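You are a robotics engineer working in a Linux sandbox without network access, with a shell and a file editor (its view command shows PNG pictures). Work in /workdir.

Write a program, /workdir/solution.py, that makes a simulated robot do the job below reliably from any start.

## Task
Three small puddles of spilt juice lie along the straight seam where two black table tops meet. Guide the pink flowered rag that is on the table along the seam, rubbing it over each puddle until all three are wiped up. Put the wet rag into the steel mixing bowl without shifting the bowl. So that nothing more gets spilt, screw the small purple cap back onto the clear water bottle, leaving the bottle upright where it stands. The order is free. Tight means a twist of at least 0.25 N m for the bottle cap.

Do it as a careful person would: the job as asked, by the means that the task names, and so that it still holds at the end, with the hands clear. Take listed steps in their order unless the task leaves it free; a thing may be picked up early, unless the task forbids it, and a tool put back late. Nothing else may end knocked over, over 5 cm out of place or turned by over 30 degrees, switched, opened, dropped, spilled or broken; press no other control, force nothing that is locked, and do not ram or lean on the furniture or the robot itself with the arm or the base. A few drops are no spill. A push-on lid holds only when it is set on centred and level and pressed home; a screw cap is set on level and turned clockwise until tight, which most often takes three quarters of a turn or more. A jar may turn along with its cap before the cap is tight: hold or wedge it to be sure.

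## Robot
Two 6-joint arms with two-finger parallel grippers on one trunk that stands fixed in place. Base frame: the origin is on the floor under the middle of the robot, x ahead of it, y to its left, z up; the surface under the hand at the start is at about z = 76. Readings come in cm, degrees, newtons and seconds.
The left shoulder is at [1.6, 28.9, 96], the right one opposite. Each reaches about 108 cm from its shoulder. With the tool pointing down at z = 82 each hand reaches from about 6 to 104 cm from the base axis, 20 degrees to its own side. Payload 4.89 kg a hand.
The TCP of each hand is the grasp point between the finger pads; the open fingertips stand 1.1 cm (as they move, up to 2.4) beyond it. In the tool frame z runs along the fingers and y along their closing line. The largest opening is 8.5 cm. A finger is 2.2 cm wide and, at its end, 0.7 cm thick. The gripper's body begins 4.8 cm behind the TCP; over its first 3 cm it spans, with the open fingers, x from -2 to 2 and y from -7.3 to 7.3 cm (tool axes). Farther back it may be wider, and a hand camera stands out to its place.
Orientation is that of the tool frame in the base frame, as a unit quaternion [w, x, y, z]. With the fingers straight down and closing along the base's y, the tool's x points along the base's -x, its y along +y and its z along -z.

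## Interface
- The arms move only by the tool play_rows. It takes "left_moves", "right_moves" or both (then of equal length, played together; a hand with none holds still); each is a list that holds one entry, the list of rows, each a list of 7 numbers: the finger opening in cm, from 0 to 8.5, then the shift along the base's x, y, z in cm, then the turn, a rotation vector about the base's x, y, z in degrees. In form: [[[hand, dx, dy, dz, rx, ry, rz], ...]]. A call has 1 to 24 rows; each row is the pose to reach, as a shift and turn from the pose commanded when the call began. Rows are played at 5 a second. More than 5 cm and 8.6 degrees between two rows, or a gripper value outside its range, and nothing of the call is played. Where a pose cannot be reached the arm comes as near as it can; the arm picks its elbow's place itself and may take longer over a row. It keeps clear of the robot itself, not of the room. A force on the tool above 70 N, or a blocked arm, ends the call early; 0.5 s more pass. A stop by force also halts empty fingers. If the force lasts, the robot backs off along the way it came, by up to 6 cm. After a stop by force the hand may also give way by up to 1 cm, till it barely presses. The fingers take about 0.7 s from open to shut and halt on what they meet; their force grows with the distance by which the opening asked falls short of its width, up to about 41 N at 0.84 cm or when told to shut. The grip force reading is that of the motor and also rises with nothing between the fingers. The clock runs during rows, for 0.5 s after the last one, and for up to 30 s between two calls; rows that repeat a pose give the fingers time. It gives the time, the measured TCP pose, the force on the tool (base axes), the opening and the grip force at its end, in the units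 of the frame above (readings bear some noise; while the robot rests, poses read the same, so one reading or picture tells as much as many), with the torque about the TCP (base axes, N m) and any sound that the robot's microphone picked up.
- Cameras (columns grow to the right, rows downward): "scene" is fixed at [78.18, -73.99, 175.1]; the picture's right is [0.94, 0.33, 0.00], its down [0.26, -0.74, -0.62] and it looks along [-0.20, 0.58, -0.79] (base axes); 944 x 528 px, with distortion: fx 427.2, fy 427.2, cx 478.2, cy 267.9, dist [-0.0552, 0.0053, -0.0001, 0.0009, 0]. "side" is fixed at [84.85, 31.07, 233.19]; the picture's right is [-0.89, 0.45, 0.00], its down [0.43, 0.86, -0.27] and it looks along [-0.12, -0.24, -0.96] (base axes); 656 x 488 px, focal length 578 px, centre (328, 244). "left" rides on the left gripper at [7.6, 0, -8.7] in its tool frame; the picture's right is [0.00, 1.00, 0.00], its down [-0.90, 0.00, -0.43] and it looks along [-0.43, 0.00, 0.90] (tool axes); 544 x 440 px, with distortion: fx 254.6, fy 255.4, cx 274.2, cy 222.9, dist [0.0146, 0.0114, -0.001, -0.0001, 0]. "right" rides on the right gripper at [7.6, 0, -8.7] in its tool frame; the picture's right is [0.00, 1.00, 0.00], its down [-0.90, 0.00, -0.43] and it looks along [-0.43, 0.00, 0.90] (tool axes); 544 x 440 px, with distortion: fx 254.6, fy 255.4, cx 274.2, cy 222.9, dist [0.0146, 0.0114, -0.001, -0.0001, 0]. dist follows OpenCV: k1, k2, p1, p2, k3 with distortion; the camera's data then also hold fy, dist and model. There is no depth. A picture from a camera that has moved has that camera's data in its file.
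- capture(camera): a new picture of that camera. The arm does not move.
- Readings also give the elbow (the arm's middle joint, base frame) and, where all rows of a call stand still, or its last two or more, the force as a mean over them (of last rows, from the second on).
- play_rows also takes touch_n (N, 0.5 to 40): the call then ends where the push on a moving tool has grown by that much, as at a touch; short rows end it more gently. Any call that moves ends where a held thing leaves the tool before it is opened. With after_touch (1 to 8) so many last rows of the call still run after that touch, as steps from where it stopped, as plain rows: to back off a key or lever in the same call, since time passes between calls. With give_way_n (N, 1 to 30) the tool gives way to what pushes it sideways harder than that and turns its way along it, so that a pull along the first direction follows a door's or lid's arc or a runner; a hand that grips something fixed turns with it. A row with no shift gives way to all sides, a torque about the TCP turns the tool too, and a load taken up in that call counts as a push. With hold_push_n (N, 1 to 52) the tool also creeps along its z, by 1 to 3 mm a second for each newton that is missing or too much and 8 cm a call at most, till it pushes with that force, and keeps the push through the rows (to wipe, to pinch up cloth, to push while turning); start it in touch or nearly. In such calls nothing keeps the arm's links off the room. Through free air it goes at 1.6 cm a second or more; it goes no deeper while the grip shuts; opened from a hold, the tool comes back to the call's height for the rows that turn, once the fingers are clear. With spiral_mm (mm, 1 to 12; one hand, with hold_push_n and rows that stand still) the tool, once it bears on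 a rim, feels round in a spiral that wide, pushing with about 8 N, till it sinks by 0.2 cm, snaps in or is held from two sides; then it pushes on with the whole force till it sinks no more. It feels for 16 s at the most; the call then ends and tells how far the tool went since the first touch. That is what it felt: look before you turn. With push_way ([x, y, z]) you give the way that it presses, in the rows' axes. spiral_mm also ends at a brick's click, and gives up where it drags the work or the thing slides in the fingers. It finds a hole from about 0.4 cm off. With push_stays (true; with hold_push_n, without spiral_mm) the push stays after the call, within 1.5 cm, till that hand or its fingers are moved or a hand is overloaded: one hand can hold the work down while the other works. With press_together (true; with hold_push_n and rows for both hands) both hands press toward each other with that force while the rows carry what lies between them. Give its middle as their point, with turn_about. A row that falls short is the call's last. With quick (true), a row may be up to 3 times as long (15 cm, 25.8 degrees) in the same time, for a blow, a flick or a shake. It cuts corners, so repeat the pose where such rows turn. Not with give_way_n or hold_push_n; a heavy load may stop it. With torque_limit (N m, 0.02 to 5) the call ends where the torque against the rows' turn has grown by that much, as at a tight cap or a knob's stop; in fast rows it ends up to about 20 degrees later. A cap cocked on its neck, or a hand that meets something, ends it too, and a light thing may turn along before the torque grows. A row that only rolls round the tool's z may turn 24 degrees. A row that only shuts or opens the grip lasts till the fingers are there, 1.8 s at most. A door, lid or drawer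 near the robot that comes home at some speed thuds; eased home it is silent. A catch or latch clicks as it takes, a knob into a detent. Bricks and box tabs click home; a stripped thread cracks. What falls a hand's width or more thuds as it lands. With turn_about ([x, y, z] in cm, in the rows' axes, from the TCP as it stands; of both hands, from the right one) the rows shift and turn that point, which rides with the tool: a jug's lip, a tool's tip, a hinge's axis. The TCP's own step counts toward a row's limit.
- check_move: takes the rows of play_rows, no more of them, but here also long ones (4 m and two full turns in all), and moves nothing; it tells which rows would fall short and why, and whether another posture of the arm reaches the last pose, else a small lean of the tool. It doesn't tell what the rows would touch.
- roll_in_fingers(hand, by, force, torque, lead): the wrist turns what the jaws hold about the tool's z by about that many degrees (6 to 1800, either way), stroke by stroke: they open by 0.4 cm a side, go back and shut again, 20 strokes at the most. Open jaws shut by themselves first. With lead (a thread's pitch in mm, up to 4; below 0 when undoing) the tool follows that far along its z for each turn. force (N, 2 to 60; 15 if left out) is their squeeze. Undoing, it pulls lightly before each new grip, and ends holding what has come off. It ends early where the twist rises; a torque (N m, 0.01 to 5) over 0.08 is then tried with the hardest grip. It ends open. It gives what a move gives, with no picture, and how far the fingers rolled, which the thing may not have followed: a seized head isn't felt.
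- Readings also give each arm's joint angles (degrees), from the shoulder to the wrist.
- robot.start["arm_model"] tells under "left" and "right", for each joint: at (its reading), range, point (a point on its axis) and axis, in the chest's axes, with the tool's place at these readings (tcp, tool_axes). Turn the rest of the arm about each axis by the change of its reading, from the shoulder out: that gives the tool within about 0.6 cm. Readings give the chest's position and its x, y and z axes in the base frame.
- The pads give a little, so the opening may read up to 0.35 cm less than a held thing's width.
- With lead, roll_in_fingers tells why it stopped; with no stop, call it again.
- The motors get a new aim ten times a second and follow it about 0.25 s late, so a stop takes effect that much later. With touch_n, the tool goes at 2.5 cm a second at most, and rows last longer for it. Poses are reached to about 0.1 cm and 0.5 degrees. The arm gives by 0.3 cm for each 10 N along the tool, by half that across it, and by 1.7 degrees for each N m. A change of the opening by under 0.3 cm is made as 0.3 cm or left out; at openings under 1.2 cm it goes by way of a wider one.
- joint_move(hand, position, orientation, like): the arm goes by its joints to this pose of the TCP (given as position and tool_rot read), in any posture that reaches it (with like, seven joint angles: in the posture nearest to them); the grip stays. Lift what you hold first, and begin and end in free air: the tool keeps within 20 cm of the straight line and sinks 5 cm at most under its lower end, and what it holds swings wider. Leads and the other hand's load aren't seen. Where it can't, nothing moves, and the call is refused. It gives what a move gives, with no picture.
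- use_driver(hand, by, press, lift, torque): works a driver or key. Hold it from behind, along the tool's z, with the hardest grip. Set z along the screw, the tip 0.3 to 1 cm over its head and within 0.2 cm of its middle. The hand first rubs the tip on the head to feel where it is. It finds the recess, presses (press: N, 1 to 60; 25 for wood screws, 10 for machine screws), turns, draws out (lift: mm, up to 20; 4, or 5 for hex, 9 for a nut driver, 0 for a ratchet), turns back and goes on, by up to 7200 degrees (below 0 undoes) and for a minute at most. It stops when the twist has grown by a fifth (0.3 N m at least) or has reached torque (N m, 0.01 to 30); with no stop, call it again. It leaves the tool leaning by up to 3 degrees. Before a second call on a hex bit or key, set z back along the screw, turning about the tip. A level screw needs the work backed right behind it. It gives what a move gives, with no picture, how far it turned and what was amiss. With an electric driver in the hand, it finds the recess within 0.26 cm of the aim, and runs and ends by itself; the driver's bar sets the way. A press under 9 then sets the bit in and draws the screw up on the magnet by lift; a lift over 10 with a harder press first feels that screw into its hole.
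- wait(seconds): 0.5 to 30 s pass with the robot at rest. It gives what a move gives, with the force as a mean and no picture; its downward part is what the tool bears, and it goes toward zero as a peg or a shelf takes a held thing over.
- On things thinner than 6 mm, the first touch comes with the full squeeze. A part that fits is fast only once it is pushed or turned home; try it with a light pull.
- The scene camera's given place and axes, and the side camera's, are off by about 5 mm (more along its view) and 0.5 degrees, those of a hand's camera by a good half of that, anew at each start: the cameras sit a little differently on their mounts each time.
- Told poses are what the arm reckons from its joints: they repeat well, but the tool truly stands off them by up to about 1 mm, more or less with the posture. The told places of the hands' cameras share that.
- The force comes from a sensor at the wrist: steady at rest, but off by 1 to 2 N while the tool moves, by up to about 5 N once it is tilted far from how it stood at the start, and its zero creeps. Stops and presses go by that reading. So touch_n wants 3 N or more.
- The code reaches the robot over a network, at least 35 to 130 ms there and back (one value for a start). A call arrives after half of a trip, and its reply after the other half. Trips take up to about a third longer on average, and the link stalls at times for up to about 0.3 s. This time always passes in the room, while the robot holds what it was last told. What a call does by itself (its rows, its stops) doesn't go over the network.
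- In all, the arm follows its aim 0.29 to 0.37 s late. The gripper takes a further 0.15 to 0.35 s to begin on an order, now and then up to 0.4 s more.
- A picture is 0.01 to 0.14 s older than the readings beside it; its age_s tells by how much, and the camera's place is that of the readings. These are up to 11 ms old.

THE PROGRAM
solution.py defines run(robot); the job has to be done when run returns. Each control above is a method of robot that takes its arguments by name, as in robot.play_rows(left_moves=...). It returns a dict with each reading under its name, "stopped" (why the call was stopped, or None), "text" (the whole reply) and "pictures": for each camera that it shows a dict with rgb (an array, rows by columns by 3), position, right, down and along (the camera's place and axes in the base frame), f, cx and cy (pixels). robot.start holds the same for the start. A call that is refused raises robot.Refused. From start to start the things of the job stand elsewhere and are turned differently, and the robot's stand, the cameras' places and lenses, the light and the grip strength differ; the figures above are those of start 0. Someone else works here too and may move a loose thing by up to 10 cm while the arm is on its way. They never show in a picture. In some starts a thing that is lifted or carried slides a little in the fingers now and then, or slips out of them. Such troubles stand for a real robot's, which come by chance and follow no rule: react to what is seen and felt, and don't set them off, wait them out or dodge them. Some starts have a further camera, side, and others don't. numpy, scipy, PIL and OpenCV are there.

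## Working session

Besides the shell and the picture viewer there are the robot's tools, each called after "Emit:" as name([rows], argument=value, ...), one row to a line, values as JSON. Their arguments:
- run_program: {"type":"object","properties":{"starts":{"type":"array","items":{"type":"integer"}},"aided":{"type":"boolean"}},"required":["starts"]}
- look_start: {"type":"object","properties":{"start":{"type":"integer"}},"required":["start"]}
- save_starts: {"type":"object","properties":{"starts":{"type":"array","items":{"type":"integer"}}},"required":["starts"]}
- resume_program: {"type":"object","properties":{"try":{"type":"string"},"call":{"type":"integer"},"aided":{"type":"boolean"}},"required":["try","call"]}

Start 0 reads:
time_s: 0.0
left_position: [45.06, 14.78, 122.65]
left_tool_rot: [0.0, 0.0, 1.0, 0.0]
left_contact_force: [0.0, 0.0, 0.0]
left_ft_torque: [0.0, 0.0, 0.0]
left_width: 8.5
left_grip_force: 0.2
left_joint angles: [18.5, -3.5, 0.0, 81.1, 77.6, 90.0, 18.5]
left_elbow: [3.31, 42.21, 138.39]
right_position: [54.98, -39.19, 119.72]
right_tool_rot: [0.0, -0.001, 1.0, -0.001]
right_contact_force: [0.0, 0.0, 0.0]
right_ft_torque: [0.0, 0.0, 0.0]
right_width: 8.5
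right_grip_force: 0.1
right_joint angles: [-12.6, -2.2, 0.0, 84.2, 82.1, 90.1, -12.7]
right_elbow: [4.58, -41.01, 138.5]
chest position: [-0.01, -0.01, 95.99]
chest axes: [[1.0, 0.0004, 0.0], [-0.0004, 1.0, 0.0], [0.0, 0.0, 1.0]]
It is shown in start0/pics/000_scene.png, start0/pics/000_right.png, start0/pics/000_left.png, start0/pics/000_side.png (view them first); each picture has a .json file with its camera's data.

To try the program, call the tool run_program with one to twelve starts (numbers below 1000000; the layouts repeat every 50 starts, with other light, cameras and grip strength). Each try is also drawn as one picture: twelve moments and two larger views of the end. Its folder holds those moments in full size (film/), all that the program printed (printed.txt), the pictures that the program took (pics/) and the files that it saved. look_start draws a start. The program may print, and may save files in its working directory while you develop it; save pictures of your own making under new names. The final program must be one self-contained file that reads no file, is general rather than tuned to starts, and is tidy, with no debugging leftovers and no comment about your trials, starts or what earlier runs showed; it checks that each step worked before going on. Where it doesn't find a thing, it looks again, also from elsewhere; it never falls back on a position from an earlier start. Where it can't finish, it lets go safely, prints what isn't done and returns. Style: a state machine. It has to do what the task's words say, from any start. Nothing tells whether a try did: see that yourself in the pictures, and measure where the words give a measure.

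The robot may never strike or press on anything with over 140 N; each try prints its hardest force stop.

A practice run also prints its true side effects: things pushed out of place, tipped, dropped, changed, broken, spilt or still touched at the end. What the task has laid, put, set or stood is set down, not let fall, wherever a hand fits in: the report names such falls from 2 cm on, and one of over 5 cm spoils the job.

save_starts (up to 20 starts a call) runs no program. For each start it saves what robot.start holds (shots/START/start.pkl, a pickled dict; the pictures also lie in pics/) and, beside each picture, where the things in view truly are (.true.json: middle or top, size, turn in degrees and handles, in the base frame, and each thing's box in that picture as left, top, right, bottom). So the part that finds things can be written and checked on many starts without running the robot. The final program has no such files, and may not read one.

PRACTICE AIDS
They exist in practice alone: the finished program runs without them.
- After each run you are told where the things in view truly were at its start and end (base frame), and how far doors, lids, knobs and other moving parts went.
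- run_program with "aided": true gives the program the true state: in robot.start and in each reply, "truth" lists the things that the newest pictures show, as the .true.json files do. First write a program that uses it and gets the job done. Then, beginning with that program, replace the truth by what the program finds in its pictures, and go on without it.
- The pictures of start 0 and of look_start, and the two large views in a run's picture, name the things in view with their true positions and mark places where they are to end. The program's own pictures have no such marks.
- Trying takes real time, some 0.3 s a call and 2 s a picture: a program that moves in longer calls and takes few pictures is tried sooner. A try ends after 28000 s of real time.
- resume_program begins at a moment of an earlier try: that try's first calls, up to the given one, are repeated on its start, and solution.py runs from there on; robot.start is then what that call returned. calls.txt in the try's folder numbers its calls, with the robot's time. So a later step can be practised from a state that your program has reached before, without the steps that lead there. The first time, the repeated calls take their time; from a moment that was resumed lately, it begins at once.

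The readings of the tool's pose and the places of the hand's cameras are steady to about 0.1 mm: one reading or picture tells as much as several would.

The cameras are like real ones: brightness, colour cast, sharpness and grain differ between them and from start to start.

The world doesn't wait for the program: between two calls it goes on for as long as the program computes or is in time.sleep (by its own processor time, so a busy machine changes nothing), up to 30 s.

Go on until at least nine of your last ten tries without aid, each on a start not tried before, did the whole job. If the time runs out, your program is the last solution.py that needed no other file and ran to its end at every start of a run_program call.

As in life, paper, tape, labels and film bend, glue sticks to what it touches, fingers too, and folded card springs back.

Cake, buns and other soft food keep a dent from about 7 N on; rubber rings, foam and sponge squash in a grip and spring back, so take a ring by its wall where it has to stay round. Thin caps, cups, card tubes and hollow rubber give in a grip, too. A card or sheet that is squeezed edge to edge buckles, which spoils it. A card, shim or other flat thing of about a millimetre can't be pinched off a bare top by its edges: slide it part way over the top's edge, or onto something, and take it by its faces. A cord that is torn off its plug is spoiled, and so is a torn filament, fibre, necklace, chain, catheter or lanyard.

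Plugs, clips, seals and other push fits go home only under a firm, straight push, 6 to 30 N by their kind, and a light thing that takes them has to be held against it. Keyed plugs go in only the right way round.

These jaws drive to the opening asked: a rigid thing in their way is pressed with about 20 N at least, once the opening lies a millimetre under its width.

```bash
cd /workdir && ls -laR . | head -50 && cat start0/pics/*.json && nproc && free -g && python3 -c "import cv2, numpy, scipy; print(cv2.__version__, numpy.__version__, scipy.__version__)"
```

```text
.:
total 16
drwxr-xr-x  4 agent agent 4096 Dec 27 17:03 .
drwxr-xr-x 22 root  root  4096 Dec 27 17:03 ..
drwxr-xr-x  2 agent agent 4096 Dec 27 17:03 pics
drwxr-xr-x  3 agent agent 4096 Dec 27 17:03 start0

./pics:
total 8
drwxr-xr-x 2 agent agent 4096 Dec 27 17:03 .
drwxr-xr-x 4 agent agent 4096 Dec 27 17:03 ..

./start0:
total 12
drwxr-xr-x 3 agent agent 4096 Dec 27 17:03 .
drwxr-xr-x 4 agent agent 4096 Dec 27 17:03 ..
drwxr-xr-x 2 agent agent 4096 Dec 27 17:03 pics

./start0/pics:
total 1788
drwxr-xr-x 2 agent agent   4096 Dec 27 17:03 .
drwxr-xr-x 3 agent agent   4096 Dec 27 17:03 ..
-rw-r--r-- 1 agent agent    272 Jan  1  1970 000_left.json
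-rw-r--r-- 1 agent agent 295138 Jan  1  1970 000_left.png
-rw-r--r-- 1 agent agent    271 Jan  1  1970 000_right.json
-rw-r--r-- 1 agent agent 293020 Jan  1  1970 000_right.png
-rw-r--r-- 1 agent agent    273 Jan  1  1970 000_scene.json
-rw-r--r-- 1 agent agent 726738 Jan  1  1970 000_scene.png
-rw-r--r-- 1 agent agent    195 Jan  1  1970 000_side.json
-rw-r--r-- 1 agent agent 481639 Jan  1  1970 000_side.png
{"position": [37.48, 14.83, 131.31], "right": [-0.0008, 1.0, -0.0002], "down": [0.9031, 0.0008, 0.4296], "along": [0.4296, 0.0002, -0.9031], "f": 254.6, "cx": 274.2, "cy": 222.9, "fy": 255.4, "dist": [0.0146, 0.0114, -0.001, -0.0001, 0], "model": "radial", "age_s": 0.022}{"position": [47.41, -39.2, 128.36], "right": [-0.0023, 1.0, -0.0008], "down": [0.9027, 0.0024, 0.4304], "along": [0.4304, 0.0002, -0.9026], "f": 254.6, "cx": 274.2, "cy": 222.9, "fy": 255.4, "dist": [0.0146, 0.0114, -0.001, -0.0001, 0], "model": "radial", "age_s": 0.03}{"position": [78.18, -73.99, 175.1], "right": [0.9437, 0.3307, 0.0], "down": [0.2597, -0.7412, -0.619], "along": [-0.2047, 0.5842, -0.7854], "f": 427.2, "cx": 478.2, "cy": 267.9, "fy": 427.2, "dist": [-0.0552, 0.0053, -0.0001, 0.0009, 0], "model": "radial", "age_s": 0.015}{"position": [84.85, 31.07, 233.19], "right": [-0.8945, 0.4471, 0.0], "down": [0.4308, 0.8618, -0.268], "along": [-0.1198, -0.2397, -0.9634], "f": 577.9, "cx": 328.0, "cy": 244.0, "age_s": 0.021}2
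               total        used        free      shared  buff/cache   available
Mem:               3           0           3           0           0           3
Swap:              0           0           0
4.12.0 2.3.5 1.16.1
```

View /workdir/start0/pics/000_scene.png

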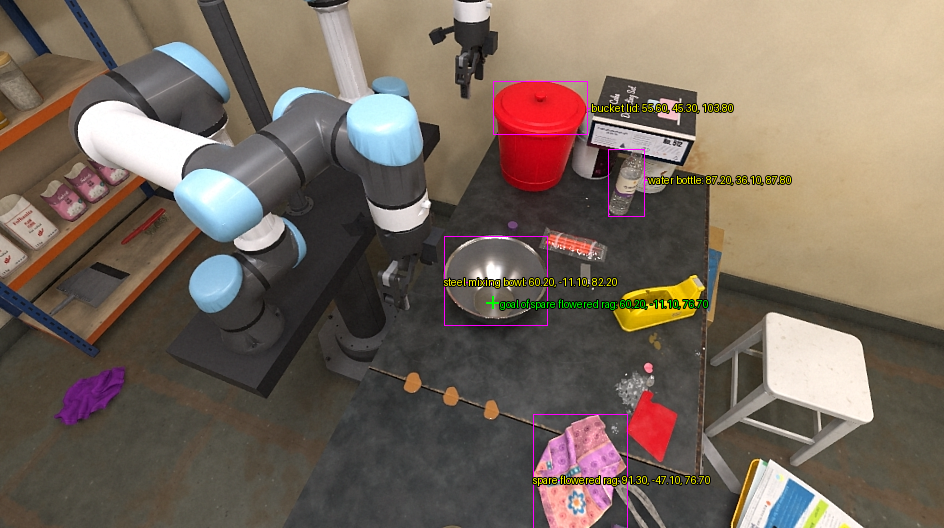

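View /workdir/start0/pics/000_right.png

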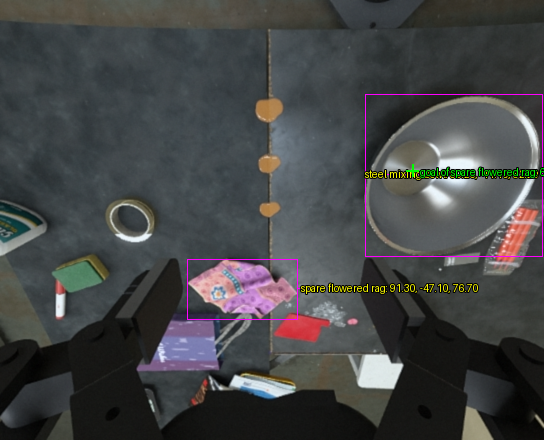

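View /workdir/start0/pics/000_left.png

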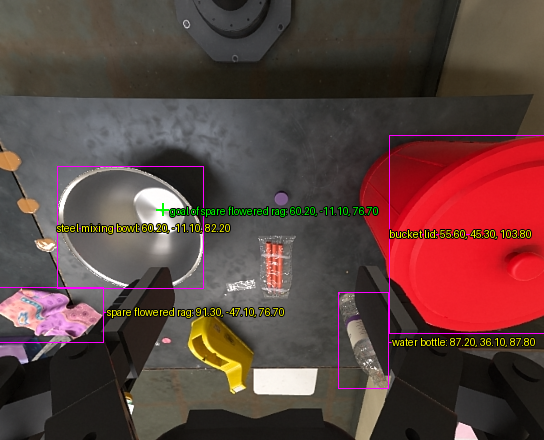

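View /workdir/start0/pics/000_side.png

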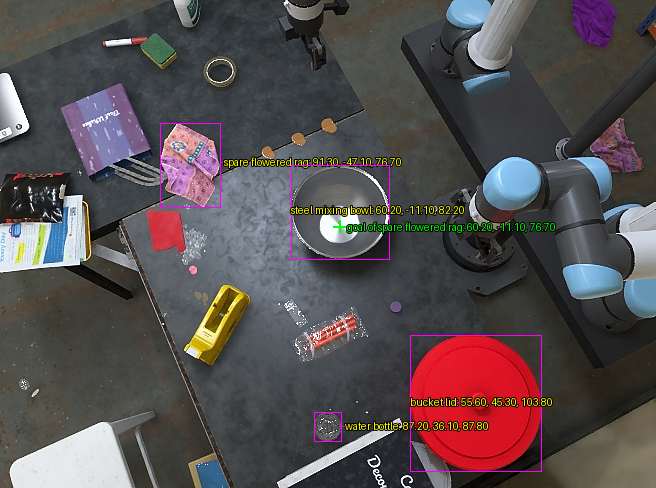

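Emit:
save_starts(starts=[0,1,2,3,4,5,6,7,8,9,10,11,12,13,14,15,16,17,18,19])

```text
shots/0: start.pkl, pics/000_scene.true.json, pics/000_right.true.json, pics/000_left.true.json, pics/000_side.true.json
shots/1: start.pkl, pics/000_scene.true.json, pics/000_right.true.json, pics/000_left.true.json, pics/000_side.true.json
shots/2: start.pkl, pics/000_scene.true.json, pics/000_right.true.json, pics/000_left.true.json, pics/000_side.true.json
shots/3: start.pkl, pics/000_scene.true.json, pics/000_right.true.json, pics/000_left.true.json, pics/000_side.true.json
shots/4: start.pkl, pics/000_scene.true.json, pics/000_right.true.json, pics/000_left.true.json, pics/000_side.true.json
shots/5: start.pkl, pics/000_scene.true.json, pics/000_right.true.json, pics/000_left.true.json, pics/000_side.true.json
shots/6: start.pkl, pics/000_scene.true.json, pics/000_right.true.json, pics/000_left.true.json, pics/000_side.true.json
shots/7: start.pkl, pics/000_scene.true.json, pics/000_right.true.json, pics/000_left.true.json, pics/000_side.true.json
shots/8: start.pkl, pics/000_scene.true.json, pics/000_right.true.json, pics/000_left.true.json, pics/000_side.true.json
shots/9: start.pkl, pics/000_scene.true.json, pics/000_right.true.json, pics/000_left.true.json, pics/000_side.true.json
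shots/10: start.pkl, pics/000_scene.true.json, pics/000_right.true.json, pics/000_left.true.json, pics/000_side.true.json
shots/11: start.pkl, pics/000_scene.true.json, pics/000_right.true.json, pics/000_left.true.json, pics/000_side.true.json
shots/12: start.pkl, pics/000_scene.true.json, pics/000_right.true.json, pics/000_left.true.json, pics/000_side.true.json
shots/13: start.pkl, pics/000_scene.true.json, pics/000_right.true.json, pics/000_left.true.json, pics/000_side.true.json
shots/14: start.pkl, pics/000_scene.true.json, pics/000_right.true.json, pics/000_left.true.json, pics/000_side.true.json
shots/15: start.pkl, pics/000_scene.true.json, pics/000_right.true.json, pics/000_left.true.json, pics/000_side.true.json
shots/16: start.pkl, pics/000_scene.true.json, pics/000_right.true.json, pics/000_left.true.json, pics/000_side.true.json
shots/17: start.pkl, pics/000_scene.true.json, pics/000_right.true.json, pics/000_left.true.json, pics/000_side.true.json
shots/18: start.pkl, pics/000_scene.true.json, pics/000_right.true.json, pics/000_left.true.json, pics/000_side.true.json
shots/19: start.pkl, pics/000_scene.true.json, pics/000_right.true.json, pics/000_left.true.json, pics/000_side.true.json
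```

```bash
cd /workdir && ls shots shots/0 shots/0/pics && cat shots/0/pics/000_scene.true.json && echo && cat shots/0/pics/000_left.true.json && python3 -c "
import pickle
s=pickle.load(open('shots/0/start.pkl','rb'))
for k,v in s.items():
    if k=='pictures':
        for c,p in v.items(): print(c,{a:(b.shape if hasattr(b,'shape') else b) for a,b in p.items()})
    else: print(k,':',v)
"
```

```text
shots:
0
1
10
11
12
13
14
15
16
17
18
19
2
3
4
5
6
7
8
9

shots/0:
pics
start.pkl

shots/0/pics:
000_left.json
000_left.png
000_left.true.json
000_right.json
000_right.png
000_right.true.json
000_scene.json
000_scene.png
000_scene.true.json
000_side.json
000_side.png
000_side.true.json
{"time_s": 0.0, "things": [{"name": "spare flowered rag", "centre": [91.3, -47.1, 76.7], "corners": [[81.9, -50.1, 76.8], [89.2, -60.9, 76.2], [100.2, -42.7, 77.4], [92.7, -32.9, 76.1]], "top_z": 79.1, "own_corners": [[92.7, -32.9, 76.1], [85.5, -47.9, 76.2], [89.2, -60.9, 76.2], [94.5, -45.6, 78.5]], "lies_open": 0.41, "box": [533, 414, 627, 541]}, {"name": "steel mixing bowl", "centre": [60.2, -11.1, 82.2], "size": [26.0, 25.6, 12.5], "yaw": -50.0, "tilt": 0, "foot_top_z": [76.0, 88.5], "box": [444, 236, 547, 325]}, {"name": "water bottle", "centre": [87.2, 36.1, 87.8], "size": [6.1, 5.9, 23.5], "yaw": 38.0, "tilt": 0, "foot_top_z": [76.0, 99.5], "box": [608, 149, 644, 216]}, {"name": "bucket lid", "centre": [55.6, 45.3, 103.8], "size": [28.6, 28.6, 4.3], "yaw": 90.0, "tilt": 0, "foot_top_z": [101.6, 105.9], "handles": [[55.6, 45.3, 105.4]], "box": [493, 81, 587, 134]}]}
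{"time_s": 0.0, "things": [{"name": "spare flowered rag", "centre": [91.3, -47.1, 76.7], "corners": [[81.9, -50.1, 76.8], [89.2, -60.9, 76.2], [100.2, -42.7, 77.4], [92.7, -32.9, 76.1]], "top_z": 79.1, "own_corners": [[92.7, -32.9, 76.1], [85.5, -47.9, 76.2], [89.2, -60.9, 76.2], [94.5, -45.6, 78.5]], "lies_open": 0.41, "box": [-6, 287, 103, 342]}, {"name": "steel mixing bowl", "centre": [60.2, -11.1, 82.2], "size": [26.0, 25.6, 12.5], "yaw": -50.0, "tilt": 0, "foot_top_z": [76.0, 88.5], "box": [57, 166, 203, 288]}, {"name": "water bottle", "centre": [87.2, 36.1, 87.8], "size": [6.1, 5.9, 23.5], "yaw": 38.0, "tilt": 0, "foot_top_z": [76.0, 99.5], "box": [338, 292, 388, 388]}, {"name": "bucket lid", "centre": [55.6, 45.3, 103.8], "size": [28.6, 28.6, 4.3], "yaw": 90.0, "tilt": 0, "foot_top_z": [101.6, 105.9], "handles": [[55.6, 45.3, 105.4]], "box": [389, 135, 554, 333]}]}stopped : None
text : time_s: 0.0
left_position: [45.06, 14.78, 122.65]
left_tool_rot: [0.0, 0.0, 1.0, 0.0]
left_contact_force: [0.0, 0.0, 0.0]
left_ft_torque: [0.0, 0.0, 0.0]
left_width: 8.5
left_grip_force: 0.2
left_joint angles: [18.5, -3.5, 0.0, 81.1, 77.6, 90.0, 18.5]
left_elbow: [3.31, 42.21, 138.39]
right_position: [54.98, -39.19, 119.72]
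right_tool_rot: [0.0, -0.001, 1.0, -0.001]
right_contact_force: [0.0, 0.0, 0.0]
right_ft_torque: [0.0, 0.0, 0.0]
right_width: 8.5
right_grip_force: 0.1
right_joint angles: [-12.6, -2.2, 0.0, 84.2, 82.1, 90.1, -12.7]
right_elbow: [4.58, -41.01, 138.5]
chest position: [-0.01, -0.01, 95.99]
chest axes: [[1.0, 0.0004, 0.0], [-0.0004, 1.0, 0.0], [0.0, 0.0, 1.0]]
time_s : 0.0
left_position : [45.06, 14.78, 122.65]
left_tool_rot : [0.0, 0.0, 1.0, 0.0]
left_contact_force : [0.0, 0.0, 0.0]
left_ft_torque : [0.0, 0.0, 0.0]
left_width : 8.5
left_grip_force : 0.2
left_joint angles : [18.5, -3.5, 0.0, 81.1, 77.6, 90.0, 18.5]
left_elbow : [3.31, 42.21, 138.39]
right_position : [54.98, -39.19, 119.72]
right_tool_rot : [0.0, -0.001, 1.0, -0.001]
right_contact_force : [0.0, 0.0, 0.0]
right_ft_torque : [0.0, 0.0, 0.0]
right_width : 8.5
right_grip_force : 0.1
right_joint angles : [-12.6, -2.2, 0.0, 84.2, 82.1, 90.1, -12.7]
right_elbow : [4.58, -41.01, 138.5]
chest position : [-0.01, -0.01, 95.99]
chest axes : [[1.0, 0.0004, 0.0], [-0.0004, 1.0, 0.0], [0.0, 0.0, 1.0]]
scene {'position': (3,), 'right': (3,), 'down': (3,), 'along': (3,), 'f': 427.2, 'cx': 478.2, 'cy': 267.9, 'fy': 427.2, 'dist': (5,), 'model': 'radial', 'age_s': 0.015, 'rgb': (528, 944, 3)}
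right {'position': (3,), 'right': (3,), 'down': (3,), 'along': (3,), 'f': 254.6, 'cx': 274.2, 'cy': 222.9, 'fy': 255.4, 'dist': (5,), 'model': 'radial', 'age_s': 0.03, 'rgb': (440, 544, 3)}
left {'position': (3,), 'right': (3,), 'down': (3,), 'along': (3,), 'f': 254.6, 'cx': 274.2, 'cy': 222.9, 'fy': 255.4, 'dist': (5,), 'model': 'radial', 'age_s': 0.022, 'rgb': (440, 544, 3)}
side {'position': (3,), 'right': (3,), 'down': (3,), 'along': (3,), 'f': 577.9, 'cx': 328.0, 'cy': 244.0, 'age_s': 0.021, 'rgb': (488, 656, 3)}
arm_model : {'left': {'at': [18.5, -3.53, 0.0, 81.11, 77.6, 89.97, 18.53], 'range': [[-170.0, 170.0], [-95.0, 112.0], [0.0, 0.0], [2.0, 164.0], [-66.0, 273.0], [-170.0, 170.0], [-175.0, 175.0]], 'point': [[6.0, 42.0, 0.0], [1.62, 28.91, 0.0], [1.62, 28.91, 0.0], [3.3, 42.17, 42.42], [39.6, 30.01, 50.85], [35.57, 17.97, 50.85], [45.06, 14.79, 40.85]], 'axis': [[0.0, 0.0, -1.0], [0.3174, 0.9483, 0.0], [0.0, 0.0, 0.0], [0.3174, 0.9483, 0.0], [-0.3174, -0.9483, 0.0], [0.9483, -0.3174, 0.0003], [-0.0001, 0.0006, 1.0]], 'slides': [False, False, False, False, False, False, False], 'tcp': [45.06, 14.78, 26.64], 'tool_axes': [[-1.0, -0.0004, -0.0001], [-0.0004, 1.0, -0.0006], [0.0001, -0.0006, -1.0]]}, 'right': {'at': [-12.57, -2.22, 0.0, 84.24, 82.07, 90.07, -12.7], 'range': [[-170.0, 170.0], [-95.0, 112.0], [0.0, 0.0], [2.0, 164.0], [-66.0, 273.0], [-170.0, 170.0], [-175.0, 175.0]], 'point': [[6.0, -42.0, 0.0], [9.0, -28.53, 0.0], [9.0, -28.53, 0.0], [4.55, -40.96, 42.47], [42.44, -49.41, 47.91], [45.2, -37.02, 47.91], [54.97, -39.21, 37.92]], 'axis': [[0.0, 0.0, 1.0], [0.2177, 0.976, 0.0], [0.0, 0.0, 0.0], [0.2177, 0.976, 0.0], [-0.2177, -0.976, 0.0], [-0.976, 0.2177, -0.001], [0.0007, -0.0013, -1.0]], 'slides': [False, False, False, False, False, False, False],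 'tcp': [54.98, -39.22, 23.72], 'tool_axes': [[-1.0, -0.0022, -0.0007], [-0.0022, 1.0, -0.0013], [0.0007, -0.0013, -1.0]]}}
```

Emit:
save_starts(starts=[20,21,22,23,24,25,26,27,28,29,30,31,32,33,34,35,36,37,38,39])

```text
shots/20: start.pkl, pics/000_scene.true.json, pics/000_right.true.json, pics/000_left.true.json, pics/000_side.true.json
shots/21: start.pkl, pics/000_scene.true.json, pics/000_right.true.json, pics/000_left.true.json, pics/000_side.true.json
shots/22: start.pkl, pics/000_scene.true.json, pics/000_right.true.json, pics/000_left.true.json, pics/000_side.true.json
shots/23: start.pkl, pics/000_scene.true.json, pics/000_right.true.json, pics/000_left.true.json, pics/000_side.true.json
shots/24: start.pkl, pics/000_scene.true.json, pics/000_right.true.json, pics/000_left.true.json, pics/000_side.true.json
shots/25: start.pkl, pics/000_scene.true.json, pics/000_right.true.json, pics/000_left.true.json, pics/000_side.true.json
shots/26: start.pkl, pics/000_scene.true.json, pics/000_right.true.json, pics/000_left.true.json, pics/000_side.true.json
shots/27: start.pkl, pics/000_scene.true.json, pics/000_right.true.json, pics/000_left.true.json, pics/000_side.true.json
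shots/28: start.pkl, pics/000_scene.true.json, pics/000_right.true.json, pics/000_left.true.json, pics/000_side.true.json
shots/29: start.pkl, pics/000_scene.true.json, pics/000_right.true.json, pics/000_left.true.json, pics/000_side.true.json
shots/30: start.pkl, pics/000_scene.true.json, pics/000_right.true.json, pics/000_left.true.json, pics/000_side.true.json
shots/31: start.pkl, pics/000_scene.true.json, pics/000_right.true.json, pics/000_left.true.json, pics/000_side.true.json
shots/32: start.pkl, pics/000_scene.true.json, pics/000_right.true.json, pics/000_left.true.json, pics/000_side.true.json
shots/33: start.pkl, pics/000_scene.true.json, pics/000_right.true.json, pics/000_left.true.json, pics/000_side.true.json
shots/34: start.pkl, pics/000_scene.true.json, pics/000_right.true.json, pics/000_left.true.json, pics/000_side.true.json
shots/35: start.pkl, pics/000_scene.true.json, pics/000_right.true.json, pics/000_left.true.json, pics/000_side.true.json
shots/36: start.pkl, pics/000_scene.true.json, pics/000_right.true.json, pics/000_left.true.json, pics/000_side.true.json
shots/37: start.pkl, pics/000_scene.true.json, pics/000_right.true.json, pics/000_left.true.json, pics/000_side.true.json
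shots/38: start.pkl, pics/000_scene.true.json, pics/000_right.true.json, pics/000_left.true.json, pics/000_side.true.json
shots/39: start.pkl, pics/000_scene.true.json, pics/000_right.true.json, pics/000_left.true.json, pics/000_side.true.json
```

Emit:
save_starts(starts=[40,41,42,43,44,45,46,47,48,49])

```text
shots/40: start.pkl, pics/000_scene.true.json, pics/000_right.true.json, pics/000_left.true.json, pics/000_side.true.json
shots/41: start.pkl, pics/000_scene.true.json, pics/000_right.true.json, pics/000_left.true.json, pics/000_side.true.json
shots/42: start.pkl, pics/000_scene.true.json, pics/000_right.true.json, pics/000_left.true.json, pics/000_side.true.json
shots/43: start.pkl, pics/000_scene.true.json, pics/000_right.true.json, pics/000_left.true.json, pics/000_side.true.json
shots/44: start.pkl, pics/000_scene.true.json, pics/000_right.true.json, pics/000_left.true.json, pics/000_side.true.json
shots/45: start.pkl, pics/000_scene.true.json, pics/000_right.true.json, pics/000_left.true.json, pics/000_side.true.json
shots/46: start.pkl, pics/000_scene.true.json, pics/000_right.true.json, pics/000_left.true.json, pics/000_side.true.json
shots/47: start.pkl, pics/000_scene.true.json, pics/000_right.true.json, pics/000_left.true.json, pics/000_side.true.json
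shots/48: start.pkl, pics/000_scene.true.json, pics/000_right.true.json, pics/000_left.true.json, pics/000_side.true.json
shots/49: start.pkl, pics/000_scene.true.json, pics/000_right.true.json, pics/000_left.true.json, pics/000_side.true.json
```

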